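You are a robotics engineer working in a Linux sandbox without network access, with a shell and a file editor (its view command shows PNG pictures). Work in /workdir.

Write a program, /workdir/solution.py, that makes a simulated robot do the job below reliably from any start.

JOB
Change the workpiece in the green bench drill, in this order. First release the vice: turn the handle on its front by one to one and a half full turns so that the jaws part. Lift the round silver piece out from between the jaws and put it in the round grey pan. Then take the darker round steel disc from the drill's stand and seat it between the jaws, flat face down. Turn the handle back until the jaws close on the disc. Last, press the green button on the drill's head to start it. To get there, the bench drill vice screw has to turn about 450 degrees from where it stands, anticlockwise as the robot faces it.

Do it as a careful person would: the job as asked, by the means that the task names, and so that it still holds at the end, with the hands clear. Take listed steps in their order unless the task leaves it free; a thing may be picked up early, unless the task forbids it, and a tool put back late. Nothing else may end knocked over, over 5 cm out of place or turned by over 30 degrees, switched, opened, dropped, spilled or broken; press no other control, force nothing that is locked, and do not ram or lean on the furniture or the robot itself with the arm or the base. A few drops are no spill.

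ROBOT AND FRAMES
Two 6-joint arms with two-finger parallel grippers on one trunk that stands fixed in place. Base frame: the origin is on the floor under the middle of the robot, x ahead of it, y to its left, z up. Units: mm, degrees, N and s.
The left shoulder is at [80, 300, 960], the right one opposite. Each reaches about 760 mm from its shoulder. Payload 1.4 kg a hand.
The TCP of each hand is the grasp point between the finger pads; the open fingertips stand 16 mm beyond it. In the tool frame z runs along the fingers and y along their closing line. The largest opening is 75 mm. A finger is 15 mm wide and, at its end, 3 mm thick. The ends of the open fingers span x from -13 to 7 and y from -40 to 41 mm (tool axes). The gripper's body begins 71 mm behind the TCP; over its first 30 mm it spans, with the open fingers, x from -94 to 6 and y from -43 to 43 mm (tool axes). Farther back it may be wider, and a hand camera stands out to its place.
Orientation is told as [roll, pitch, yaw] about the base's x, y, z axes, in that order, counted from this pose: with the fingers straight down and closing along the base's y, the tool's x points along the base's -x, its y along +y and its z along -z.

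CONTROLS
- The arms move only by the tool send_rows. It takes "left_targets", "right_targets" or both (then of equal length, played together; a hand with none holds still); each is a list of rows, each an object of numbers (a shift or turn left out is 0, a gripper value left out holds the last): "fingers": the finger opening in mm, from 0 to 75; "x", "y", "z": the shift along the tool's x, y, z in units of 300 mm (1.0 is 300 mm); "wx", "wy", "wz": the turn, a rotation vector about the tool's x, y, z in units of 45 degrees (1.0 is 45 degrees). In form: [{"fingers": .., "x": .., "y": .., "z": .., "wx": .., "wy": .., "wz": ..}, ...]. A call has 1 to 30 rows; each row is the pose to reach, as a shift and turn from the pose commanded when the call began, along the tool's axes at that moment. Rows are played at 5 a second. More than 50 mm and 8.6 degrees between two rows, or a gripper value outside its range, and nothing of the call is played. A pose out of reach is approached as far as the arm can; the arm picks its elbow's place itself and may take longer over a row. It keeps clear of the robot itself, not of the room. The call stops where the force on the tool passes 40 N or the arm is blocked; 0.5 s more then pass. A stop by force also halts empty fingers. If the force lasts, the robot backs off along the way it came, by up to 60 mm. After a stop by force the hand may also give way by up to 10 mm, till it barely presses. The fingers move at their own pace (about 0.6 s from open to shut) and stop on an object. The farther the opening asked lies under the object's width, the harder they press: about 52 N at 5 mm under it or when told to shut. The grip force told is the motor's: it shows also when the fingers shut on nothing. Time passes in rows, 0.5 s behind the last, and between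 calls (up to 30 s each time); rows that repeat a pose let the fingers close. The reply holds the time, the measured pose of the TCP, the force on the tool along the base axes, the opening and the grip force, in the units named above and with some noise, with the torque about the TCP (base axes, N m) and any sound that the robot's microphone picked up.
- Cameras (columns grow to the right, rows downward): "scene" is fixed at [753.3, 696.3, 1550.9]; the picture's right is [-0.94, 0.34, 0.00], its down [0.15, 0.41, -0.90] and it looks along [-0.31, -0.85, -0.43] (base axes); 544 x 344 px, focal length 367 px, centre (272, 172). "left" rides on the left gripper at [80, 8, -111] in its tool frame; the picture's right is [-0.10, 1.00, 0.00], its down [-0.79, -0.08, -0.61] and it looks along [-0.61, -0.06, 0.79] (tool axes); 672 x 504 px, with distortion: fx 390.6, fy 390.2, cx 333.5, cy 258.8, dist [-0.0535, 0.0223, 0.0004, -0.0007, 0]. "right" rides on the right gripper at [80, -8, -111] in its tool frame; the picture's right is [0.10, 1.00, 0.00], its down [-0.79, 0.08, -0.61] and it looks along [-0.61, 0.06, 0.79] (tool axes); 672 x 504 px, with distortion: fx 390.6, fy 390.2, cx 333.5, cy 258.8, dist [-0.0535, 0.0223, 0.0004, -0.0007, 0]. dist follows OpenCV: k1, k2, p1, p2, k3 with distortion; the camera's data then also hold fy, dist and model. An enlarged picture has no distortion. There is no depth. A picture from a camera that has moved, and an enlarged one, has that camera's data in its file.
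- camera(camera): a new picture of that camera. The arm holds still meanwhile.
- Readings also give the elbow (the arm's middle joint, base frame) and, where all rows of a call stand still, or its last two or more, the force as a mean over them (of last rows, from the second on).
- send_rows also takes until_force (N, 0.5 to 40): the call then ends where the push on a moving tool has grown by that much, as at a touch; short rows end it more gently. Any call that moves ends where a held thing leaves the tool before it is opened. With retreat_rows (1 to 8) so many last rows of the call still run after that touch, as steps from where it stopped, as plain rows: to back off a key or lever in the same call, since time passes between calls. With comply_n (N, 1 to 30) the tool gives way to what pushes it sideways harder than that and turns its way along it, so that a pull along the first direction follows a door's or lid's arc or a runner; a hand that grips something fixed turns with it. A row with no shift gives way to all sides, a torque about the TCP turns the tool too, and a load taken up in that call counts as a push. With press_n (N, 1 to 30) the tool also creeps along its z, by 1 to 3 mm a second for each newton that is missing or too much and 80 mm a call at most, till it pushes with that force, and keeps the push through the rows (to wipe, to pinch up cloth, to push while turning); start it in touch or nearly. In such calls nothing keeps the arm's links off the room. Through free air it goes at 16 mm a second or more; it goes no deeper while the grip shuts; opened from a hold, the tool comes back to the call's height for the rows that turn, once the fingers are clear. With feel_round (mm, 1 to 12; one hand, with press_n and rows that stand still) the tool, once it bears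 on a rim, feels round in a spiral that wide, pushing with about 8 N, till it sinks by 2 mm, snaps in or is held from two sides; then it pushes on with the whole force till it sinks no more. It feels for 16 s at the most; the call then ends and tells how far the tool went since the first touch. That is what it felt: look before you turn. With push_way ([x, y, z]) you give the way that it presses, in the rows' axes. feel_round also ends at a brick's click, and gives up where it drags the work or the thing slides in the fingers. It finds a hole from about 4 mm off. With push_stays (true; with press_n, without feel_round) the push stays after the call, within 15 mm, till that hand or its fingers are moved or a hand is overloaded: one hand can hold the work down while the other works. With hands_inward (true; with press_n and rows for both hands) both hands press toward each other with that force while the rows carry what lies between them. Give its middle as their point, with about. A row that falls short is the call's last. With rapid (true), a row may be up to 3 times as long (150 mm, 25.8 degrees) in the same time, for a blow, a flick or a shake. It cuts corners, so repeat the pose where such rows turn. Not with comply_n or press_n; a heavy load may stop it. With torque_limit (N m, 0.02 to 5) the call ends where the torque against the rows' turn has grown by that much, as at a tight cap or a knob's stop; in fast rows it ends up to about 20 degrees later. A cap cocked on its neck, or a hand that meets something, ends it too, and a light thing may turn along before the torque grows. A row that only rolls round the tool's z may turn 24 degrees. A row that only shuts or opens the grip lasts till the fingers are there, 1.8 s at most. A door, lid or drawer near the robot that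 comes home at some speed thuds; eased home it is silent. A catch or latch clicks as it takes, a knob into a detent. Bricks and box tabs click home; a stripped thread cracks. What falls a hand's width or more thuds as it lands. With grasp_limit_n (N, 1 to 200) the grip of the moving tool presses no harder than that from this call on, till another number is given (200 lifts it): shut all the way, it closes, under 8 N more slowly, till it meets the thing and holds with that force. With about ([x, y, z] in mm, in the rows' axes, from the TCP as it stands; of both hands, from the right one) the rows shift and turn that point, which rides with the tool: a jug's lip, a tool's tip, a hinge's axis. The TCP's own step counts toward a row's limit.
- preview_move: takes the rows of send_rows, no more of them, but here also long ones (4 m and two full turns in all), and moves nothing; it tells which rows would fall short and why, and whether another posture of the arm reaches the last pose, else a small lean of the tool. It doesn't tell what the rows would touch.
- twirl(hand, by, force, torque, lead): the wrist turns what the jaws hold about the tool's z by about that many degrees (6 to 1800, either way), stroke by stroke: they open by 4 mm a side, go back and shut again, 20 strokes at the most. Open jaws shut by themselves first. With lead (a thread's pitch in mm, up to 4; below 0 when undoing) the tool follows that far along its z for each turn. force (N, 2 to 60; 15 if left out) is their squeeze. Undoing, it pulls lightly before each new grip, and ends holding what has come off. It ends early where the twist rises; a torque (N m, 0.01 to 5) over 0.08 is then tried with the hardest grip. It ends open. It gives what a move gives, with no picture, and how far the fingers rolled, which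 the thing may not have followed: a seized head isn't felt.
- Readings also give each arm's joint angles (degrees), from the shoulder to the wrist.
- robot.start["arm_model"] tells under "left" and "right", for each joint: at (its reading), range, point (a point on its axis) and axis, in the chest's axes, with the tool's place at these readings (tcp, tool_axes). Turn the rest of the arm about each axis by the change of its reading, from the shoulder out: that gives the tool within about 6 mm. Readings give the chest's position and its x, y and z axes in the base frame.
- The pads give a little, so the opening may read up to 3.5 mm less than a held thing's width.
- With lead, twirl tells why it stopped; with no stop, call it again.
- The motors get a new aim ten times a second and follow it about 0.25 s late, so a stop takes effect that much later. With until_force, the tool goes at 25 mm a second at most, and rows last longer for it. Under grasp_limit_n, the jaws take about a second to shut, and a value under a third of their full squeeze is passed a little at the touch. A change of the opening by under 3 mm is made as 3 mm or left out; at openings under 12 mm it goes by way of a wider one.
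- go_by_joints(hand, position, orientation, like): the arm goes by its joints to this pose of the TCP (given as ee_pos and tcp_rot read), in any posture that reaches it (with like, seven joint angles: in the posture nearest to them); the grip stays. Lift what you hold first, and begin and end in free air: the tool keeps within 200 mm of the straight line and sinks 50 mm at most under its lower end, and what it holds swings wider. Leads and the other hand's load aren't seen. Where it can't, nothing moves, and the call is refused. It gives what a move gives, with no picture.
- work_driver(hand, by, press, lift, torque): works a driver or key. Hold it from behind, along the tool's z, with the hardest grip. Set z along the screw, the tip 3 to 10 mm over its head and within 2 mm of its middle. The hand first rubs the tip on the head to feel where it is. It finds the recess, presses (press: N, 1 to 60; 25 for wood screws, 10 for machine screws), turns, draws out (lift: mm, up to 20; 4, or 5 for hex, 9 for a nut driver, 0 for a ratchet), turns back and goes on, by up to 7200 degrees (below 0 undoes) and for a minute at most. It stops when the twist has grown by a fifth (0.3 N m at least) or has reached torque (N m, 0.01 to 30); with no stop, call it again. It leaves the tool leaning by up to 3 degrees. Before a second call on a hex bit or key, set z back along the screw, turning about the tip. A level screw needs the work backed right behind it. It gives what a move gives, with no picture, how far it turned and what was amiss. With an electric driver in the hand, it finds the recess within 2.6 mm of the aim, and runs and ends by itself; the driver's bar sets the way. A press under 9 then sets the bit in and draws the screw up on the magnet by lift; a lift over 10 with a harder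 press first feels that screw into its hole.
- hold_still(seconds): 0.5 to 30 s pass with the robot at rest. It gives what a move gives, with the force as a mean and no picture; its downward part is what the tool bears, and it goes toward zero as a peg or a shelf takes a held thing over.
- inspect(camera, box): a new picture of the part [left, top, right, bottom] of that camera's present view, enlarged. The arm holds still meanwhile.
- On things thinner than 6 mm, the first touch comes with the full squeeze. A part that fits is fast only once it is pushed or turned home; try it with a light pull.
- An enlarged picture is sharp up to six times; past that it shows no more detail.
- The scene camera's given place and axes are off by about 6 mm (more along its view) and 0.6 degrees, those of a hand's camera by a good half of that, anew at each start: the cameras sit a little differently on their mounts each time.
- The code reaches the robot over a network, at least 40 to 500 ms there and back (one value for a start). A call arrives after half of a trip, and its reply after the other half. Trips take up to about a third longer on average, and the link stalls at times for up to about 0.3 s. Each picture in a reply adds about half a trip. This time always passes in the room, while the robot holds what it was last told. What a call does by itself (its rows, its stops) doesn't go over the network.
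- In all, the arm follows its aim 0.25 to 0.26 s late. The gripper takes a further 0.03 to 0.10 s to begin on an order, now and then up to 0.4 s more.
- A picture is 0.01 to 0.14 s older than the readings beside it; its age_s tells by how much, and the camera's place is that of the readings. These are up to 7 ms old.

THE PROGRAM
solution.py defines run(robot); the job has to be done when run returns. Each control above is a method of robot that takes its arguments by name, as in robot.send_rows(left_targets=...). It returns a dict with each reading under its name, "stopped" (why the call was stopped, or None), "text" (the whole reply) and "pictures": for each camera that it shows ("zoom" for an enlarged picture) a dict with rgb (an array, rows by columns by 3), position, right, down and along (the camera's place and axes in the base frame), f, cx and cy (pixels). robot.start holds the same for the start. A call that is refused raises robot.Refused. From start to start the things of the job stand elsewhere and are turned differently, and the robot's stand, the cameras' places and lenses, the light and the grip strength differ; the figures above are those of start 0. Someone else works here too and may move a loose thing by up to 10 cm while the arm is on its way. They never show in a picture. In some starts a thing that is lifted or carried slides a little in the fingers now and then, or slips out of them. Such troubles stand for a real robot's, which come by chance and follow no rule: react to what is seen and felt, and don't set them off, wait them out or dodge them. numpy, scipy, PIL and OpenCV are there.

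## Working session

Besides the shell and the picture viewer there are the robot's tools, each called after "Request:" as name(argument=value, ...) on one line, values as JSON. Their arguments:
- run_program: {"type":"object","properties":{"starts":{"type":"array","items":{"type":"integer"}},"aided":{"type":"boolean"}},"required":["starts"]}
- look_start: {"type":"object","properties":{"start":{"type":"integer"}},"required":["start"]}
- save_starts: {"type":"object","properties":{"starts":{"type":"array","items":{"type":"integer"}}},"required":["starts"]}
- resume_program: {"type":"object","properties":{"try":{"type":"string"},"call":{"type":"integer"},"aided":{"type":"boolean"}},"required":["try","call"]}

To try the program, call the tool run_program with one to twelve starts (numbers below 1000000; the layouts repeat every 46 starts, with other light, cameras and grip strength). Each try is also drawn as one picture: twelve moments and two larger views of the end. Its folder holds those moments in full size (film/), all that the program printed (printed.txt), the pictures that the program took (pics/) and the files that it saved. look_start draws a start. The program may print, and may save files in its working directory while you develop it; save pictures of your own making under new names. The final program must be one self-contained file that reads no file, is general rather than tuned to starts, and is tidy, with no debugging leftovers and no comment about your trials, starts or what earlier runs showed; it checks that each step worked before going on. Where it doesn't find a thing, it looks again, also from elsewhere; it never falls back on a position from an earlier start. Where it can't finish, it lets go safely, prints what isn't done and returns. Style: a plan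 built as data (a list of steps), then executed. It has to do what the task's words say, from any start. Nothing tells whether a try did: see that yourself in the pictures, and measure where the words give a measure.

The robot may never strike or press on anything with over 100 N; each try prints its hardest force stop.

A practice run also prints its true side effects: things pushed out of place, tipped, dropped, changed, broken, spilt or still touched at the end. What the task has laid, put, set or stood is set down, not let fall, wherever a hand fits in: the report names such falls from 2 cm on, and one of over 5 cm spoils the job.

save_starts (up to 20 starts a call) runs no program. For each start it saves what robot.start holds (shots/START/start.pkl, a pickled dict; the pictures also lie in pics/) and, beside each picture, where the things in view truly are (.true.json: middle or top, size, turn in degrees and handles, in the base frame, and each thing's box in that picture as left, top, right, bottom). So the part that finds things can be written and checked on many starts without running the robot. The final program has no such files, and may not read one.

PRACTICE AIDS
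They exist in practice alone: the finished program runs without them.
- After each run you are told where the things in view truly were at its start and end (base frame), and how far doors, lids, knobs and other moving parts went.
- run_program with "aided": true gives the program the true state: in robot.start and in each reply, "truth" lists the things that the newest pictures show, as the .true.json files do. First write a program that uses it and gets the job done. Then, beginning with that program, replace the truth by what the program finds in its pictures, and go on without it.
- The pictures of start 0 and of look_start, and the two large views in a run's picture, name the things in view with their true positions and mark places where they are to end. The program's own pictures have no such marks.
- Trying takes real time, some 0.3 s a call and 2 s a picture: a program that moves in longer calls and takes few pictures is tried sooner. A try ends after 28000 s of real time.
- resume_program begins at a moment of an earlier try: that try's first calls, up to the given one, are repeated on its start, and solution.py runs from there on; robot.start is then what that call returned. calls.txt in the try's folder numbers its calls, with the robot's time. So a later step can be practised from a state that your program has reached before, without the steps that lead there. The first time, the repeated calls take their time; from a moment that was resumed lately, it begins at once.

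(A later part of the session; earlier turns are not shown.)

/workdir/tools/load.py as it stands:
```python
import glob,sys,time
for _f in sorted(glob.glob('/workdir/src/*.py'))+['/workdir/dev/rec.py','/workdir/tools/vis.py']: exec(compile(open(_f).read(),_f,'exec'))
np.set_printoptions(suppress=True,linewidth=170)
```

Request:
run_program(starts=[206,207,208,211,213,216,217,219,220,221,222,225], aided=true)

```text
start 206: the program ran to its end; ended at 480 s after 262 calls; force stops 0; side effects: none; picture: runs/028_start206/film.png
truly, at the start (base frame, mm): bench drill vice screw middle [522.0, -3.0, 908.0], turned to 450.0 degrees (shut -2700.0, open 4095.0); aluminium billet middle [727.0, -78.0, 924.0], turned -180.0 degrees; drip pan top [514.0, -82.0, 774.0], turned 86.0 degrees; steel billet middle [464.0, 122.0, 780.0], turned -75.0 degrees; bench drill vice top [726.0, -77.0, 910.0], turned -110.0 degrees; bench drill start button middle [683.0, -38.0, 1240.0], slid to -0.0 (shut 0.0, open 4.0); drip pan middle [514.0, -82.0, 790.0], turned 86.0 degrees; bench drill vice jaw middle [636.0, -45.0, 908.0], slid to 5.0 (shut -30.0, open 46.0); bench drill spindle middle [729.0, -79.0, 1093.0], turned to 0.0 degrees (shut 0.0, open 360.0)
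truly, at the end (base frame, mm): bench drill vice screw middle [523.0, -2.0, 905.0], turned to 713.1 degrees (shut -2700.0, open 4095.0); aluminium billet middle [518.0, -79.0, 788.0], turned -135.0 degrees; drip pan top [514.0, -82.0, 774.0], turned 86.0 degrees; steel billet middle [729.0, -80.0, 920.0], turned -27.0 degrees; bench drill vice top [726.0, -77.0, 910.0], turned -110.0 degrees; bench drill start button middle [683.0, -38.0, 1240.0], slid to -0.0 (shut 0.0, open 4.0); drip pan middle [514.0, -82.0, 790.0], turned 86.0 degrees; bench drill vice jaw middle [638.0, -46.0, 908.0], slid to 7.9 (shut -30.0, open 46.0); bench drill spindle middle [729.0, -79.0, 1093.0], turned to 82726.1 degrees (shut 0.0, open 360.0)
truly, parts that move: bench drill vice screw turns from -2700 (shut) to 4095 (open) degrees: 450 at the start, -4.3 to 713.2 on the way, 713.1 at the end; bench drill start button slides from 0 (shut) to 4 (open) mm: -0 at the start, -0 to 2.6 on the way, -0 at the end; bench drill vice jaw slides from -30 (shut) to 46 (open) mm: 5 at the start, -0 to 7.9 on the way, 7.9 at the end; bench drill spindle turns from 0 (shut) to 360 (open) degrees: 0 at the start, 0 to 82726.1 on the way, 82726.1 at the end; bench drill stop button slides from 0 (shut) to 4 (open) mm: -0 at the start, -0 to -0 on the way, -0 at the end; bench drill feed lever turns from 0 (shut) to 140 (open) degrees: -0 at the start, -0 to -0 on the way, -0 at the end; bench drill quill slides from 0 (shut) to 85 (open) mm: -0 at the start, -0 to -0 on the way, -0 at the end

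start 207: the program ran to its end; ended at 485 s after 247 calls; force stops 0; side effects: none; picture: runs/028_start207/film.png
truly, at the start (base frame, mm): bench drill vice screw middle [513.0, -57.0, 908.0], turned to 450.0 degrees (shut -2700.0, open 4095.0); aluminium billet middle [711.0, 35.0, 924.0], turned -135.0 degrees; steel billet middle [464.0, -18.0, 780.0], turned 136.0 degrees; bench drill vice top [709.0, 34.0, 910.0], turned -65.0 degrees; bench drill start button middle [651.0, 32.0, 1240.0], slid to -0.0 (shut 0.0, open 4.0); drip pan middle [559.0, -161.0, 790.0], turned 165.0 degrees; bench drill vice jaw middle [623.0, -6.0, 908.0], slid to 5.0 (shut -30.0, open 46.0)
truly, at the end (base frame, mm): bench drill vice screw middle [512.0, -56.0, 905.0], turned to 713.6 degrees (shut -2700.0, open 4095.0); aluminium billet middle [565.0, -157.0, 788.0], turned -120.0 degrees; drip pan top [559.0, -161.0, 774.0], turned 165.0 degrees; steel billet middle [713.0, 34.0, 920.0], turned 163.0 degrees; bench drill vice top [709.0, 34.0, 910.0], turned -65.0 degrees; bench drill start button middle [651.0, 32.0, 1240.0], slid to -0.0 (shut 0.0, open 4.0); drip pan middle [559.0, -161.0, 790.0], turned 165.0 degrees; bench drill vice jaw middle [625.0, -5.0, 908.0], slid to 7.9 (shut -30.0, open 46.0)
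truly, parts that move: bench drill vice screw turns from -2700 (shut) to 4095 (open) degrees: 450 at the start, -0.3 to 713.6 on the way, 713.6 at the end; bench drill start button slides from 0 (shut) to 4 (open) mm: -0 at the start, -0 to 2.5 on the way, -0 at the end; bench drill vice jaw slides from -30 (shut) to 46 (open) mm: 5 at the start, -0 to 7.9 on the way, 7.9 at the end; bench drill spindle turns from 0 (shut) to 360 (open) degrees: 0 at the start, 0 to 38138.8 on the way, 38138.8 at the end; bench drill quill slides from 0 (shut) to 85 (open) mm: -0 at the start, -0 to -0 on the way, 0 at the end; bench drill stop button slides from 0 (shut) to 4 (open) mm: -0 at the start, -0 to -0 on the way, -0 at the end; bench drill feed lever turns from 0 (shut) to 140 (open) degrees: -0 at the start, -0 to -0 on the way, -0 at the end

start 208: the program ran to its end; ended at 544 s after 266 calls; force stops 0; side effects: none; picture: runs/028_start208/film.png
truly, at the start (base frame, mm): bench drill vice screw middle [472.0, -3.0, 908.0], turned to 450.0 degrees (shut -2700.0, open 4095.0); aluminium billet middle [677.0, -78.0, 924.0], turned -180.0 degrees; drip pan top [389.0, -85.0, 774.0], turned 64.0 degrees; steel billet middle [501.0, 120.0, 780.0], turned -160.0 degrees; bench drill vice top [676.0, -77.0, 910.0], turned -110.0 degrees; bench drill start button middle [633.0, -38.0, 1240.0], slid to -0.0 (shut 0.0, open 4.0); drip pan middle [389.0, -85.0, 790.0], turned 64.0 degrees; bench drill vice jaw middle [586.0, -45.0, 908.0], slid to 5.0 (shut -30.0, open 46.0); bench drill spindle middle [679.0, -79.0, 1093.0], turned to 0.0 degrees (shut 0.0, open 360.0)
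truly, at the end (base frame, mm): bench drill vice screw middle [473.0, -2.0, 905.0], turned to 713.1 degrees (shut -2700.0, open 4095.0); aluminium billet middle [396.0, -83.0, 788.0], turned 179.0 degrees; drip pan top [389.0, -85.0, 774.0], turned 64.0 degrees; steel billet middle [680.0, -76.0, 920.0], turned -156.0 degrees; bench drill vice top [676.0, -77.0, 910.0], turned -110.0 degrees; bench drill start button middle [633.0, -38.0, 1240.0], slid to -0.0 (shut 0.0, open 4.0); drip pan middle [389.0, -85.0, 790.0], turned 64.0 degrees; bench drill vice jaw middle [588.0, -46.0, 908.0], slid to 7.9 (shut -30.0, open 46.0); bench drill spindle middle [679.0, -79.0, 1093.0], turned to 85800.5 degrees (shut 0.0, open 360.0)
truly, parts that move: bench drill vice screw turns from -2700 (shut) to 4095 (open) degrees: 450 at the start, 0.1 to 713.1 on the way, 713.1 at the end; bench drill start button slides from 0 (shut) to 4 (open) mm: -0 at the start, -0 to 3.1 on the way, -0 at the end; bench drill vice jaw slides from -30 (shut) to 46 (open) mm: 5 at the start, 0 to 7.9 on the way, 7.9 at the end; bench drill spindle turns from 0 (shut) to 360 (open) degrees: 0 at the start, 0 to 85800.5 on the way, 85800.5 at the end; bench drill stop button slides from 0 (shut) to 4 (open) mm: -0 at the start, -0 to -0 on the way, -0 at the end; bench drill quill slides from 0 (shut) to 85 (open) mm: -0 at the start, -0 to -0 on the way, 0 at the end; bench drill feed lever turns from 0 (shut) to 140 (open) degrees: -0 at the start, -0 to -0 on the way, -0 at the end

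start 211: the program ran to its end; ended at 567 s after 253 calls; force stops 0; side effects: none; picture: runs/028_start211/film.png
truly, at the start (base frame, mm): bench drill vice screw middle [522.0, 47.0, 908.0], turned to 450.0 degrees (shut -2700.0, open 4095.0); aluminium billet middle [735.0, -11.0, 924.0], turned 1.0 degrees; steel billet middle [451.0, 172.0, 780.0], turned -15.0 degrees; bench drill vice top [726.0, -27.0, 910.0], turned -110.0 degrees; bench drill start button middle [683.0, 12.0, 1240.0], slid to -0.0 (shut 0.0, open 4.0); drip pan middle [442.0, -41.0, 790.0], turned 13.0 degrees; bench drill vice jaw middle [636.0, 5.0, 908.0], slid to 5.0 (shut -30.0, open 46.0)
truly, at the end (base frame, mm): bench drill vice screw middle [523.0, 48.0, 905.0], turned to 0.6 degrees (shut -2700.0, open 4095.0); aluminium billet middle [725.0, -19.0, 924.0], turned -2.0 degrees; steel billet middle [451.0, 172.0, 780.0], turned -15.0 degrees; bench drill vice top [726.0, -27.0, 910.0], turned -110.0 degrees; bench drill start button middle [683.0, 12.0, 1240.0], slid to -0.0 (shut 0.0, open 4.0); drip pan middle [442.0, -41.0, 790.0], turned 13.0 degrees; bench drill vice jaw middle [631.0, 7.0, 908.0], slid to 0.0 (shut -30.0, open 46.0)
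truly, parts that move: bench drill vice screw turns from -2700 (shut) to 4095 (open) degrees: 450 at the start, 0.6 to 450.3 on the way, 0.6 at the end; bench drill start button slides from 0 (shut) to 4 (open) mm: -0 at the start, -0 to -0 on the way, -0 at the end; bench drill vice jaw slides from -30 (shut) to 46 (open) mm: 5 at the start, 0 to 5 on the way, 0 at the end; bench drill spindle turns from 0 (shut) to 360 (open) degrees: 0 at the start, 0 to 0 on the way, 0 at the end; bench drill quill slides from 0 (shut) to 85 (open) mm: -0 at the start, -0 to -0 on the way, -0 at the end; bench drill feed lever turns from 0 (shut) to 140 (open) degrees: -0 at the start, -0 to -0 on the way, -0 at the end; bench drill stop button slides from 0 (shut) to 4 (open) mm: -0 at the start, -0 to -0 on the way, -0 at the end

start 213: the program ran to its end; ended at 462 s after 259 calls; force stops 0; side effects: none; picture: runs/028_start213/film.png
truly, at the start (base frame, mm): bench drill vice screw middle [513.0, -57.0, 908.0], turned to 450.0 degrees (shut -2700.0, open 4095.0); aluminium billet middle [711.0, 35.0, 924.0], turned -135.0 degrees; drip pan top [582.0, -159.0, 774.0], turned 31.0 degrees; steel billet middle [445.0, -112.0, 780.0], turned 164.0 degrees; bench drill vice top [709.0, 34.0, 910.0], turned -65.0 degrees; bench drill start button middle [651.0, 32.0, 1240.0], slid to -0.0 (shut 0.0, open 4.0); drip pan middle [582.0, -159.0, 790.0], turned 31.0 degrees; bench drill vice jaw middle [623.0, -6.0, 908.0], slid to 5.0 (shut -30.0, open 46.0)
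truly, at the end (base frame, mm): bench drill vice screw middle [512.0, -56.0, 905.0], turned to 713.1 degrees (shut -2700.0, open 4095.0); aluminium billet middle [583.0, -159.0, 788.0], turned -120.0 degrees; drip pan top [582.0, -159.0, 774.0], turned 31.0 degrees; steel billet middle [714.0, 33.0, 920.0], turned 176.0 degrees; bench drill vice top [709.0, 34.0, 910.0], turned -65.0 degrees; bench drill start button middle [651.0, 32.0, 1240.0], slid to -0.0 (shut 0.0, open 4.0); drip pan middle [582.0, -159.0, 790.0], turned 31.0 degrees; bench drill vice jaw middle [625.0, -5.0, 908.0], slid to 7.9 (shut -30.0, open 46.0)
truly, parts that move: bench drill vice screw turns from -2700 (shut) to 4095 (open) degrees: 450 at the start, 5.8 to 713.1 on the way, 713.1 at the end; bench drill start button slides from 0 (shut) to 4 (open) mm: -0 at the start, -0 to 2.5 on the way, -0 at the end; bench drill vice jaw slides from -30 (shut) to 46 (open) mm: 5 at the start, 0.1 to 7.9 on the way, 7.9 at the end; bench drill spindle turns from 0 (shut) to 360 (open) degrees: 0 at the start, 0 to 34476.4 on the way, 34476.4 at the end; bench drill quill slides from 0 (shut) to 85 (open) mm: -0 at the start, -0 to -0 on the way, 0 at the end; bench drill stop button slides from 0 (shut) to 4 (open) mm: -0 at the start, -0 to -0 on the way, -0 at the end; bench drill feed lever turns from 0 (shut) to 140 (open) degrees: -0 at the start, -0 to -0 on the way, -0 at the end

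start 216: the program ran to its end; ended at 486 s after 243 calls; force stops 0; side effects: none; picture: runs/028_start216/film.png
truly, at the start (base frame, mm): bench drill vice screw middle [522.0, -53.0, 908.0], turned to 450.0 degrees (shut -2700.0, open 4095.0); aluminium billet middle [727.0, -128.0, 924.0], turned -180.0 degrees; drip pan top [448.0, -136.0, 774.0], turned 71.0 degrees; steel billet middle [410.0, 55.0, 780.0], turned -10.0 degrees; bench drill vice top [726.0, -127.0, 910.0], turned -110.0 degrees; bench drill start button middle [683.0, -88.0, 1240.0], slid to -0.0 (shut 0.0, open 4.0); drip pan middle [448.0, -136.0, 790.0], turned 71.0 degrees; bench drill vice jaw middle [636.0, -95.0, 908.0], slid to 5.0 (shut -30.0, open 46.0); bench drill spindle middle [729.0, -129.0, 1093.0], turned to 0.0 degrees (shut 0.0, open 360.0)
truly, at the end (base frame, mm): bench drill vice screw middle [523.0, -52.0, 905.0], turned to 712.7 degrees (shut -2700.0, open 4095.0); aluminium billet middle [456.0, -133.0, 788.0], turned -179.0 degrees; drip pan top [448.0, -136.0, 774.0], turned 71.0 degrees; steel billet middle [730.0, -127.0, 920.0], turned -27.0 degrees; bench drill vice top [726.0, -127.0, 910.0], turned -110.0 degrees; bench drill start button middle [683.0, -88.0, 1240.0], slid to -0.0 (shut 0.0, open 4.0); drip pan middle [448.0, -136.0, 790.0], turned 71.0 degrees; bench drill vice jaw middle [638.0, -96.0, 908.0], slid to 7.9 (shut -30.0, open 46.0); bench drill spindle middle [729.0, -129.0, 1093.0], turned to 83952.5 degrees (shut 0.0, open 360.0)
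truly, parts that move: bench drill vice screw turns from -2700 (shut) to 4095 (open) degrees: 450 at the start, -3.8 to 712.7 on the way, 712.7 at the end; bench drill start button slides from 0 (shut) to 4 (open) mm: -0 at the start, -0 to 3.1 on the way, -0 at the end; bench drill vice jaw slides from -30 (shut) to 46 (open) mm: 5 at the start, -0 to 7.9 on the way, 7.9 at the end; bench drill spindle turns from 0 (shut) to 360 (open) degrees: 0 at the start, 0 to 83952.5 on the way, 83952.5 at the end; bench drill stop button slides from 0 (shut) to 4 (open) mm: -0 at the start, -0 to -0 on the way, -0 at the end; bench drill quill slides from 0 (shut) to 85 (open) mm: -0 at the start, -0 to -0 on the way, 0 at the end; bench drill feed lever turns from 0 (shut) to 140 (open) degrees: -0 at the start, -0 to -0 on the way, -0 at the end

start 217: the program ran to its end; ended at 521 s after 254 calls; force stops 0; side effects: none; picture: runs/028_start217/film.png
truly, at the start (base frame, mm): bench drill vice screw middle [513.0, -57.0, 908.0], turned to 450.0 degrees (shut -2700.0, open 4095.0); aluminium billet middle [711.0, 35.0, 924.0], turned -135.0 degrees; drip pan top [564.0, -177.0, 774.0], turned 156.0 degrees; steel billet middle [517.0, -35.0, 780.0], turned -36.0 degrees; bench drill vice top [709.0, 34.0, 910.0], turned -65.0 degrees; bench drill start button middle [651.0, 32.0, 1240.0], slid to -0.0 (shut 0.0, open 4.0); drip pan middle [564.0, -177.0, 790.0], turned 156.0 degrees; bench drill vice jaw middle [623.0, -6.0, 908.0], slid to 5.0 (shut -30.0, open 46.0)
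truly, at the end (base frame, mm): bench drill vice screw middle [512.0, -56.0, 905.0], turned to 713.6 degrees (shut -2700.0, open 4095.0); aluminium billet middle [571.0, -175.0, 788.0], turned -134.0 degrees; drip pan top [564.0, -177.0, 774.0], turned 156.0 degrees; steel billet middle [712.0, 37.0, 920.0], turned -12.0 degrees; bench drill vice top [709.0, 34.0, 910.0], turned -65.0 degrees; bench drill start button middle [651.0, 32.0, 1240.0], slid to -0.0 (shut 0.0, open 4.0); drip pan middle [564.0, -177.0, 790.0], turned 156.0 degrees; bench drill vice jaw middle [625.0, -5.0, 908.0], slid to 7.9 (shut -30.0, open 46.0)
truly, parts that move: bench drill vice screw turns from -2700 (shut) to 4095 (open) degrees: 450 at the start, -0.9 to 713.6 on the way, 713.6 at the end; bench drill start button slides from 0 (shut) to 4 (open) mm: -0 at the start, -0 to 2.6 on the way, -0 at the end; bench drill vice jaw slides from -30 (shut) to 46 (open) mm: 5 at the start, 0 to 7.9 on the way, 7.9 at the end; bench drill spindle turns from 0 (shut) to 360 (open) degrees: 0 at the start, 0 to 22044.4 on the way, 22044.4 at the end; bench drill quill slides from 0 (shut) to 85 (open) mm: -0 at the start, -0 to -0 on the way, 0 at the end; bench drill stop button slides from 0 (shut) to 4 (open) mm: -0 at the start, -0 to -0 on the way, -0 at the end; bench drill feed lever turns from 0 (shut) to 140 (open) degrees: -0 at the start, -0 to -0 on the way, -0 at the end

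start 219: the program ran to its end; ended at 515 s after 269 calls; force stops 0; side effects: none; picture: runs/028_start219/film.png
truly, at the start (base frame, mm): bench drill vice screw middle [522.0, 47.0, 908.0], turned to 450.0 degrees (shut -2700.0, open 4095.0); aluminium billet middle [727.0, -28.0, 924.0], turned -180.0 degrees; steel billet middle [472.0, 148.0, 780.0], turned 64.0 degrees; bench drill vice top [726.0, -27.0, 910.0], turned -110.0 degrees; bench drill start button middle [683.0, 12.0, 1240.0], slid to -0.0 (shut 0.0, open 4.0); drip pan middle [465.0, -18.0, 790.0], turned 88.0 degrees; bench drill vice jaw middle [636.0, 5.0, 908.0], slid to 5.0 (shut -30.0, open 46.0)
truly, at the end (base frame, mm): bench drill vice screw middle [523.0, 48.0, 905.0], turned to 712.6 degrees (shut -2700.0, open 4095.0); aluminium billet middle [471.0, -15.0, 788.0], turned -180.0 degrees; drip pan top [465.0, -18.0, 774.0], turned 88.0 degrees; steel billet middle [729.0, -29.0, 920.0], turned 93.0 degrees; bench drill vice top [726.0, -27.0, 910.0], turned -110.0 degrees; bench drill start button middle [683.0, 12.0, 1240.0], slid to -0.0 (shut 0.0, open 4.0); drip pan middle [465.0, -18.0, 790.0], turned 88.0 degrees; bench drill vice jaw middle [638.0, 4.0, 908.0], slid to 7.9 (shut -30.0, open 46.0)
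truly, parts that move: bench drill vice screw turns from -2700 (shut) to 4095 (open) degrees: 450 at the start, -5.5 to 712.6 on the way, 712.6 at the end; bench drill start button slides from 0 (shut) to 4 (open) mm: -0 at the start, -0 to 2.8 on the way, -0 at the end; bench drill vice jaw slides from -30 (shut) to 46 (open) mm: 5 at the start, -0.1 to 7.9 on the way, 7.9 at the end; bench drill spindle turns from 0 (shut) to 360 (open) degrees: 0 at the start, 0 to 36223.6 on the way, 36223.6 at the end; bench drill quill slides from 0 (shut) to 85 (open) mm: -0 at the start, -0 to -0 on the way, 0 at the end; bench drill feed lever turns from 0 (shut) to 140 (open) degrees: -0 at the start, -0 to -0 on the way, -0 at the end; bench drill stop button slides from 0 (shut) to 4 (open) mm: -0 at the start, -0 to -0 on the way, -0 at the end

start 220: the program ran to its end; ended at 495 s after 257 calls; force stops 0; side effects: none; picture: runs/028_start220/film.png
truly, at the start (base frame, mm): bench drill vice screw middle [522.0, -3.0, 908.0], turned to 450.0 degrees (shut -2700.0, open 4095.0); aluminium billet middle [727.0, -78.0, 924.0], turned -180.0 degrees; drip pan top [467.0, -96.0, 774.0], turned 109.0 degrees; steel billet middle [464.0, 105.0, 780.0], turned 42.0 degrees; bench drill vice top [726.0, -77.0, 910.0], turned -110.0 degrees; bench drill start button middle [683.0, -38.0, 1240.0], slid to -0.0 (shut 0.0, open 4.0); drip pan middle [467.0, -96.0, 790.0], turned 109.0 degrees; bench drill vice jaw middle [636.0, -45.0, 908.0], slid to 5.0 (shut -30.0, open 46.0); bench drill spindle middle [729.0, -79.0, 1093.0], turned to 0.0 degrees (shut 0.0, open 360.0)
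truly, at the end (base frame, mm): bench drill vice screw middle [523.0, -2.0, 905.0], turned to 712.2 degrees (shut -2700.0, open 4095.0); aluminium billet middle [474.0, -94.0, 788.0], turned 180.0 degrees; drip pan top [467.0, -96.0, 774.0], turned 109.0 degrees; steel billet middle [730.0, -78.0, 920.0], turned 59.0 degrees; bench drill vice top [726.0, -77.0, 910.0], turned -110.0 degrees; bench drill start button middle [683.0, -38.0, 1240.0], slid to -0.0 (shut 0.0, open 4.0); drip pan middle [467.0, -96.0, 790.0], turned 109.0 degrees; bench drill vice jaw middle [638.0, -46.0, 908.0], slid to 7.9 (shut -30.0, open 46.0)
truly, parts that move: bench drill vice screw turns from -2700 (shut) to 4095 (open) degrees: 450 at the start, -2.4 to 712.2 on the way, 712.2 at the end; bench drill start button slides from 0 (shut) to 4 (open) mm: -0 at the start, -0 to 2.4 on the way, -0 at the end; bench drill vice jaw slides from -30 (shut) to 46 (open) mm: 5 at the start, -0 to 7.9 on the way, 7.9 at the end; bench drill spindle turns from 0 (shut) to 360 (open) degrees: 0 at the start, 0 to 21876.4 on the way, 21876.4 at the end; bench drill quill slides from 0 (shut) to 85 (open) mm: -0 at the start, -0 to -0 on the way, 0 at the end; bench drill stop button slides from 0 (shut) to 4 (open) mm: -0 at the start, -0 to -0 on the way, -0 at the end; bench drill feed lever turns from 0 (shut) to 140 (open) degrees: -0 at the start, -0 to -0 on the way, -0 at the end

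start 221: the program ran to its end; ended at 461 s after 253 calls; force stops 0; side effects: none; picture: runs/028_start221/film.png
truly, at the start (base frame, mm): bench drill vice screw middle [522.0, 47.0, 908.0], turned to 450.0 degrees (shut -2700.0, open 4095.0); aluminium billet middle [727.0, -28.0, 924.0], turned -180.0 degrees; drip pan top [484.0, -66.0, 774.0], turned 168.0 degrees; steel billet middle [507.0, 158.0, 780.0], turned -109.0 degrees; bench drill vice top [726.0, -27.0, 910.0], turned -110.0 degrees; bench drill start button middle [683.0, 12.0, 1240.0], slid to -0.0 (shut 0.0, open 4.0); drip pan middle [484.0, -66.0, 790.0], turned 168.0 degrees; bench drill vice jaw middle [636.0, 5.0, 908.0], slid to 5.0 (shut -30.0, open 46.0)
truly, at the end (base frame, mm): bench drill vice screw middle [523.0, 48.0, 905.0], turned to 713.1 degrees (shut -2700.0, open 4095.0); aluminium billet middle [494.0, -61.0, 788.0], turned -179.0 degrees; drip pan top [484.0, -66.0, 774.0], turned 168.0 degrees; steel billet middle [730.0, -28.0, 920.0], turned -61.0 degrees; bench drill vice top [726.0, -27.0, 910.0], turned -110.0 degrees; bench drill start button middle [683.0, 12.0, 1240.0], slid to -0.0 (shut 0.0, open 4.0); drip pan middle [484.0, -66.0, 790.0], turned 168.0 degrees; bench drill vice jaw middle [638.0, 4.0, 908.0], slid to 7.9 (shut -30.0, open 46.0)
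truly, parts that move: bench drill vice screw turns from -2700 (shut) to 4095 (open) degrees: 450 at the start, 4.3 to 713.1 on the way, 713.1 at the end; bench drill start button slides from 0 (shut) to 4 (open) mm: -0 at the start, -0 to 2.5 on the way, -0 at the end; bench drill vice jaw slides from -30 (shut) to 46 (open) mm: 5 at the start, 0 to 7.9 on the way, 7.9 at the end; bench drill spindle turns from 0 (shut) to 360 (open) degrees: 0 at the start, 0 to 44674 on the way, 44674 at the end; bench drill stop button slides from 0 (shut) to 4 (open) mm: -0 at the start, -0 to -0 on the way, -0 at the end; bench drill quill slides from 0 (shut) to 85 (open) mm: -0 at the start, -0 to -0 on the way, 0 at the end; bench drill feed lever turns from 0 (shut) to 140 (open) degrees: -0 at the start, -0 to -0 on the way, -0 at the end

start 222: the program ran to its end; ended at 467 s after 250 calls; force stops 0; side effects: none; picture: runs/028_start222/film.png
truly, at the start (base frame, mm): bench drill vice screw middle [522.0, -3.0, 908.0], turned to 450.0 degrees (shut -2700.0, open 4095.0); aluminium billet middle [727.0, -78.0, 924.0], turned -180.0 degrees; drip pan top [470.0, -94.0, 774.0], turned -41.0 degrees; steel billet middle [454.0, 44.0, 780.0], turned -73.0 degrees; bench drill vice top [726.0, -77.0, 910.0], turned -110.0 degrees; bench drill start button middle [683.0, -38.0, 1240.0], slid to -0.0 (shut 0.0, open 4.0); drip pan middle [470.0, -94.0, 790.0], turned -41.0 degrees; bench drill vice jaw middle [636.0, -45.0, 908.0], slid to 5.0 (shut -30.0, open 46.0); bench drill spindle middle [729.0, -79.0, 1093.0], turned to 0.0 degrees (shut 0.0, open 360.0)
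truly, at the end (base frame, mm): bench drill vice screw middle [523.0, -2.0, 905.0], turned to 711.9 degrees (shut -2700.0, open 4095.0); aluminium billet middle [477.0, -90.0, 788.0], turned 179.0 degrees; drip pan top [470.0, -94.0, 774.0], turned -41.0 degrees; steel billet middle [729.0, -79.0, 920.0], turned -44.0 degrees; bench drill vice top [726.0, -77.0, 910.0], turned -110.0 degrees; bench drill start button middle [683.0, -38.0, 1240.0], slid to -0.0 (shut 0.0, open 4.0); drip pan middle [470.0, -94.0, 790.0], turned -41.0 degrees; bench drill vice jaw middle [638.0, -46.0, 908.0], slid to 7.9 (shut -30.0, open 46.0)
truly, parts that move: bench drill vice screw turns from -2700 (shut) to 4095 (open) degrees: 450 at the start, -2.5 to 711.9 on the way, 711.9 at the end; bench drill start button slides from 0 (shut) to 4 (open) mm: -0 at the start, -0 to 2.4 on the way, -0 at the end; bench drill vice jaw slides from -30 (shut) to 46 (open) mm: 5 at the start, -0 to 7.9 on the way, 7.9 at the end; bench drill spindle turns from 0 (shut) to 360 (open) degrees: 0 at the start, 0 to 29369.2 on the way, 29369.2 at the end; bench drill stop button slides from 0 (shut) to 4 (open) mm: -0 at the start, -0 to -0 on the way, -0 at the end; bench drill quill slides from 0 (shut) to 85 (open) mm: -0 at the start, -0 to -0 on the way, 0 at the end; bench drill feed lever turns from 0 (shut) to 140 (open) degrees: -0 at the start, -0 to -0 on the way, -0 at the end

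start 225: the program ran to its end; ended at 608 s after 277 calls; force stops 0; side effects: none; picture: runs/028_start225/film.png
truly, at the start (base frame, mm): bench drill vice screw middle [522.0, -3.0, 908.0], turned to 450.0 degrees (shut -2700.0, open 4095.0); aluminium billet middle [727.0, -78.0, 924.0], turned -180.0 degrees; drip pan top [452.0, -66.0, 774.0], turned -120.0 degrees; steel billet middle [457.0, 106.0, 780.0], turned -59.0 degrees; bench drill vice top [726.0, -77.0, 910.0], turned -110.0 degrees; bench drill start button middle [683.0, -38.0, 1240.0], slid to -0.0 (shut 0.0, open 4.0); drip pan middle [452.0, -66.0, 790.0], turned -120.0 degrees; bench drill vice jaw middle [636.0, -45.0, 908.0], slid to 5.0 (shut -30.0, open 46.0); bench drill spindle middle [729.0, -79.0, 1093.0], turned to 0.0 degrees (shut 0.0, open 360.0)
truly, at the end (base frame, mm): bench drill vice screw middle [523.0, -2.0, 905.0], turned to 712.3 degrees (shut -2700.0, open 4095.0); aluminium billet middle [459.0, -62.0, 788.0], turned -179.0 degrees; drip pan top [452.0, -66.0, 774.0], turned -120.0 degrees; steel billet middle [729.0, -80.0, 920.0], turned -37.0 degrees; bench drill vice top [726.0, -77.0, 910.0], turned -110.0 degrees; bench drill start button middle [683.0, -38.0, 1240.0], slid to -0.0 (shut 0.0, open 4.0); drip pan middle [452.0, -66.0, 790.0], turned -120.0 degrees; bench drill vice jaw middle [638.0, -46.0, 908.0], slid to 7.9 (shut -30.0, open 46.0)
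truly, parts that move: bench drill vice screw turns from -2700 (shut) to 4095 (open) degrees: 450 at the start, -0.8 to 712.3 on the way, 712.3 at the end; bench drill start button slides from 0 (shut) to 4 (open) mm: -0 at the start, -0 to 2.8 on the way, -0 at the end; bench drill vice jaw slides from -30 (shut) to 46 (open) mm: 5 at the start, 0 to 7.9 on the way, 7.9 at the end; bench drill spindle turns from 0 (shut) to 360 (open) degrees: 0 at the start, 0 to 39986.8 on the way, 39986.8 at the end; bench drill stop button slides from 0 (shut) to 4 (open) mm: -0 at the start, -0 to -0 on the way, -0 at the end; bench drill quill slides from 0 (shut) to 85 (open) mm: -0 at the start, -0 to -0 on the way, 0 at the end; bench drill feed lever turns from 0 (shut) to 140 (open) degrees: -0 at the start, -0 to -0 on the way, -0 at the end
```

```bash
cd /workdir; grep -c PRINT runs/028_*/trace.txt | tr '\n' ' '; grep -h "PRINT setback" runs/028_start2{0,13,16,17,19,2}*/trace.txt | cut -c1-140; cat tools/sl.sh; grep -nE "look#|search silver|located|PRINT|choose|fingers|TEXT" runs/028_start211/trace.txt | sed -n '/done: release/,$p' | cut -c1-190 | head -70
```

```text
runs/028_start206/trace.txt:7 runs/028_start207/trace.txt:7 runs/028_start208/trace.txt:7 runs/028_start211/trace.txt:12 runs/028_start213/trace.txt:7 runs/028_start216/trace.txt:7 runs/028_start217/trace.txt:7 runs/028_start219/trace.txt:7 runs/028_start220/trace.txt:7 runs/028_start221/trace.txt:7 runs/028_start222/trace.txt:7 runs/028_start225/trace.txt:8 [118] PRINT setback: the fingers missed the steel disc
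#!/bin/bash
awk -F'[][]' -v A=$2 -v B=$3 '$2>=A && $2<=B' /workdir/runs/$1/trace.txt | sed -e 's/(array(//g; s/ dq \[[^]]*\]//; s/; the commanded pose.*//' | grep -v -E 'search|TEXT' | cut -c1-${4:-170}
78:[58] PRINT done: release the vice
79:[58] choose right [23.7 25.1 61.9 53.5 93.   3.4]
82:[61] look#9 right sup 0.49 588 nudge [-0.4 -0.4 -1.4 -0.1 -0.3 -0.7] tool [-183.5 -140.6 1077.7]
83:[61] search silver piece [(0.7, [-1.6, 17.9, 910.0], None), (-0.1, [2.3, 5.0, 910.0], None)] true (array([ -0.5,  18.2, 910. ]), 0)
84:[61] located silver piece [ -1.6  17.9 910. ] None true (array([ -0.5,  18.2, 910. ]), 0)
85:[61] choose right ndarray tuple
86:[62] fingers 58.0 -> 58.0 tool [-183.5 -140.5 1077.8] F [-1.3 -1.9 -2.2]
88:[64] look#10 right sup 0.5 544 nudge [ 3.2 -0.   7.8  0.  -0.2  0.4] tool [-58.3 -40.  967.8]
92:[67] look#11 right sup 0.11 557 nudge [ 6.   0.8  6.1 -0.3  0.7  0.1] tool [ -7.4  17.1 972.9]
107:[80] PRINT setback: something is in the way of the right hand
109:[82] choose right [25.7 28.4 56.7 55.3 95.1  4.4]
111:[84] look#12 right sup 0.49 549 nudge [ 0.1 -0.3 -0.9 -0.1  0.1 -0.1] tool [-185.1 -125.  1076.5]
112:[84] search silver piece [(0.79, [-3.4, 16.6, 910.0], None), (0.77, [-3.3, 17.2, 910.0], None)] true (array([ -2. ,  16.6, 910. ]), 0)
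113:[84] located silver piece [ -3.4  16.6 910. ] None true (array([ -2. ,  16.6, 910. ]), 0)
114:[84] choose right ndarray tuple
116:[86] look#13 right sup 0.52 543 nudge [ 0.3  0.7 -0.1  0.1 -0.1  0.1] tool [-57.7 -34.8 971.2]
119:[88] look#14 right sup 0.11 560 nudge [ 5.7 -0.2  4.2 -0.1  0.5  0. ] tool [ -8.3  15.  971.9]
132:[99] PRINT setback: something is in the way of the right hand
134:[101] choose right [25.8 27.5 58.2 54.8 95.2  4.4]
136:[103] look#15 right sup 0.48 563 nudge [-0.  -0.4  0.1 -0.1  0.1 -0. ] tool [-186.9 -127.8 1075.1]
137:[103] search silver piece [(0.77, [-4.7, 14.3, 910.0], None), (0.75, [-4.4, 14.0, 910.0], None)] true (array([ -3.2,  14. , 910. ]), 0)
138:[103] located silver piece [ -4.7  14.3 910. ] None true (array([ -3.2,  14. , 910. ]), 0)
139:[103] choose right ndarray tuple
141:[105] look#16 right sup 0.53 529 nudge [-0.5 -0.1  0.1  0.1 -0.1  0. ] tool [-57.8 -38.5 971.7]
144:[107] look#17 right sup 0.11 577 nudge [ 7.7  1.7  0.7 -0.4  0.8  0.3] tool [ -9.   13.8 971. ]
160:[121] PRINT setback: something is in the way of the right hand
162:[123] choose right [ 11.5  34.8  46.   63.4  71.4 -20.8]
164:[125] look#18 right sup 0.45 704 nudge [ 3.6  2.8 -4.8 -0.3  0.5 -0. ] tool [-124.9 -183.1 1074.6]
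165:[125] search silver piece [(0.77, [-4.0, 13.9, 910.0], None), (0.76, [-3.7, 13.1, 910.0], None)] true (array([ -3.2,  14. , 910. ]), 0)
166:[125] located silver piece [ -4.   13.9 910. ] None true (array([ -3.2,  14. , 910. ]), 0)
167:[125] choose right ndarray tuple
169:[127] look#19 right sup 0.52 464 nudge [-0.2 -2.9 -0.4  0.3 -0.4  0.2] tool [-57.  -37.6 982.7]
173:[130] look#20 right sup 0.21 598 nudge [ 4.2  5.9  8.  -0.8  0.3 -0.1] tool [-12.2  12.5 969. ]
187:[142] PRINT setback: something is in the way of the right hand
189:[144] choose right [25.8 25.9 60.4 54.3 94.8  4.4]
191:[146] look#21 right sup 0.48 573 nudge [-1.7 -0.6  3.5 -0.1 -0.2 -0.2] tool [-193.1 -128.2 1075.3]
192:[146] search silver piece [(0.76, [-4.4, 13.1, 910.0], None), (0.74, [-3.9, 12.0, 910.0], None)] true (array([ -2.9,  13.1, 910. ]), 0)
193:[146] located silver piece [ -4.4  13.1 910. ] None true (array([ -2.9,  13.1, 910. ]), 0)
194:[146] choose right ndarray tuple
196:[148] look#22 right sup 0.52 539 nudge [-1.2 -0.8 -1.   0.2 -0.2  0.1] tool [-62.9 -39.8 972.2]
199:[150] look#23 right sup 0.22 623 nudge [ 5.3  7.   7.5 -0.9  0.7  0.6] tool [-12.7   7.9 967.8]
212:[161] PRINT setback: something is in the way of the right hand
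214:[163] choose left [ 14.5  34.9  46.6  58.7  70.9 -19.9]
217:[166] look#24 left sup 0.42 508 nudge [-1.6  0.4 -0.4 -0.5 -0.3 -0.2] tool [-216.9   86.5 1071.7]
218:[166] search silver piece [(0.61, [-3.9, 14.2, 910.0], None), (0.61, [-4.0, 14.6, 910.0], None)] true (array([ -2.9,  13.1, 910. ]), 0)
219:[166] located silver piece [ -3.9  14.2 910. ] None true (array([ -2.9,  13.1, 910. ]), 0)
220:[166] choose right ndarray tuple
223:[169] look#25 right sup 0.52 548 nudge [ 1.4  1.8 -0.4 -0.1  0.1 -0.1] tool [-51.9 -38.5 971.9]
227:[172] look#26 right sup 0.17 524 nudge [ 7.   0.9  4.1 -0.5  0.6  0.4] tool [-13.5  16.2 974.1]
242:[185] PRINT setback: something is in the way of the right hand
244:[187] choose right [ 11.3  33.8  47.4  63.1  71.3 -20.9]
246:[189] look#27 right sup 0.45 710 nudge [ 3.4  2.  -1.3 -0.4  0.5 -0.1] tool [-124.9 -185.6 1070.9]
247:[189] search silver piece [(0.75, [-5.6, 11.6, 910.0], None), (0.74, [-4.9, 10.7, 910.0], None)] true (array([ -4.4,  11.5, 910. ]), 0)
248:[189] located silver piece [ -5.6  11.6 910. ] None true (array([ -4.4,  11.5, 910. ]), 0)
249:[189] choose right ndarray tuple
251:[191] look#28 right sup 0.52 523 nudge [-1.5 -3.2 -0.9  0.4 -0.3 -0.1] tool [-61.5 -38.4 974.4]
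255:[194] look#29 right sup 0.22 612 nudge [ 3.7  7.3  8.7 -0.5  0.4  0.3] tool [-11.9  11.8 971.5]
270:[207] PRINT setback: something is in the way of the right hand
272:[209] choose left [28.7 28.4 57.2 51.5 94.1  5.1]
275:[212] look#30 left sup 0.43 476 nudge [ 1.4  0.3 -0.7  0.1  0.2  0. ] tool [-229.6    3.7 1071.5]
276:[212] search silver piece [(0.61, [-5.4, 11.5, 910.0], None), (0.35, [-4.1, 16.2, 910.0], None)] true (array([ -4.4,  11.5, 910. ]), 0)
277:[212] located silver piece [ -5.4  11.5 910. ] None true (array([ -4.4,  11.5, 910. ]), 0)
278:[212] choose right ndarray tuple
281:[215] look#31 right sup 0.51 552 nudge [-0.1  0.1  0.8 -0.1 -0.   0. ] tool [-61.2 -40.8 970.2]
285:[218] look#32 right sup 0.19 595 nudge [ 4.1  4.6  7.5 -0.7  0.3 -0.1] tool [-12.3  10.5 969.8]
300:[231] PRINT setback: something is in the way of the right hand
302:[233] choose right [ 11.3  31.9  50.5  61.8  71.  -20.9]
304:[235] look#33 right sup 0.45 704 nudge [-0.3  1.7  0.6 -0.3  0.3 -0.2] tool [-130.7 -187.4 1075.1]
305:[235] search silver piece [(0.76, [-6.2, 9.6, 910.0], None), (0.75, [-6.5, 10.4, 910.0], None)] true (array([ -5.3,  11.1, 910. ]), 0)
306:[235] located silver piece [ -6.2   9.6 910. ] None true (array([ -5.3,  11.1, 910. ]), 0)
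```

```bash
cd /workdir && sed -n 86,108p runs/028_start211/trace.txt | cut -c1-200; export OMP_NUM_THREADS=1; python3 tools/looks.py 028_start211 10 11 13 14; grep errors runs/028_start211/trace.txt
```

```text
[62] fingers 58.0 -> 58.0 tool [-183.5 -140.5 1077.8] F [-1.3 -1.9 -2.2]
[63]   follow 7 miss [-1.6  1.1 -1.7] dq [ 0.2  0.  -0.1  0.6  0.2  0.1] F [-4.4 -2.4  2.6]
[64] look#10 right sup 0.5 544 nudge [ 3.2 -0.   7.8  0.  -0.2  0.4] tool [-58.3 -40.  967.8]
[65]   follow 1 miss [ 0.6 -0.7 -1.3] dq [-0.1  0.1  0.4 -0.8 -0.1 -0. ] F [-6.5 -5.  -2.7]
[65] settle [-1.2 -2.7 -2.4]
[66]   follow 8 miss [-2.3  2.5  4.4] dq [ 0.4 -0.1 -0.5  0.4  0.4 -0.2] F [4.3 4.2 0.4]
[67] look#11 right sup 0.11 557 nudge [ 6.   0.8  6.1 -0.3  0.7  0.1] tool [ -7.4  17.1 972.9]
[68]   follow 1 miss [ 2.4 -2.9 -2.2] dq [-0.3  0.   0.3 -0.1 -0.   0.2] F [-11.2  -9.3   0.1]
[69]   follow 1 miss [-0.7  0.7 -0. ] dq [ 0.  -0.1  0.2 -0.2 -0.1  0.1] F [-11.8  -9.4  -0.3]
[69] settle [-0.  -0.2 -0.4]
[70]   follow 3 miss [ 2.9  0.8 12.3] dq [-0.2 -0.7  1.1 -3.2 -0.3  0.2] F [8.5 5.9 1.7]
[71]   follow 1 miss [1.6 0.8 9. ] dq [ 0.  -0.1 -0.7 -0.4  0.4 -0.1] F [-3.3 -3.6  2.8]
[72]   follow 1 miss [1.2 0.5 7.1] dq [-0.  -0.3  0.2 -1.1  0.2  0.2] F [5.  2.3 2.6]
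[73]   follow 1 miss [0.7 0.6 6.8] dq [-0.  -0.1 -0.7  0.1 -0.1 -0.1] F [-9.8 -8.9  3. ]
[74]   follow 1 miss [1.2 0.4 6. ] dq [-0.  -0.4  0.7 -1.6  0.  -0. ] F [-6.1 -7.   3.4]
[75]   follow 1 miss [ 0.8 -0.1  6.9] dq [-0.  -0.2 -0.9  0.7 -0.   0. ] F [3.8 2.5 4.7]
[76]   follow 1 miss [0.7 0.4 5.9] dq [-0.  -0.4  0.2 -0.7  0.1 -0. ] F [-6.8 -8.1  3.4]
[77]   follow 1 miss [0.8 0.4 6.5] dq [-0.  -0.2 -0.5 -0.  -0.1  0.1] F [2.1 1.6 4.9]
[78]   follow 1 miss [0.9 0.4 5.8] dq [-0.  -0.2 -0.2 -0.4 -0.   0. ] F [1.2 0.8 6.7]
[79]   follow 1 miss [0.5 0.8 5.8] dq [ 0.  -0.2 -0.3 -0.4  0.   0.1] F [-5.7 -5.4  5.3]
[80]   follow 1 miss [0.9 2.1 3.9] dq [-0.   0.7 -1.5 -0.  -0.3  0.1] F [ 4.6  3.5 -0.9]
[80] PRINT setback: something is in the way of the right hand
[82]   follow 9 miss [ 4.8 -4.8 -4.6] dq [-0.7  0.5  0.1 -0.4 -0.7 -0.1] F [4.6 3.2 0.7]
[253] errors left [-1.11, 7.19, 3.49, 0.12, -0.51, -0.38, 0.44, -0.85, 1.77, -2.4, 1.45, 1.02, 0.61, -1.19, -1.52, -0.51, 0.1, -0.35]
[253] errors right [-19.49, 2.08, 0.7, -0.24, -0.13, -0.68, 0.15, -0.01, 0.87, -6.44, -1.32, -0.49, -2.01, -5.46, -2.66, 0.11, 0.14, 0.44]
```

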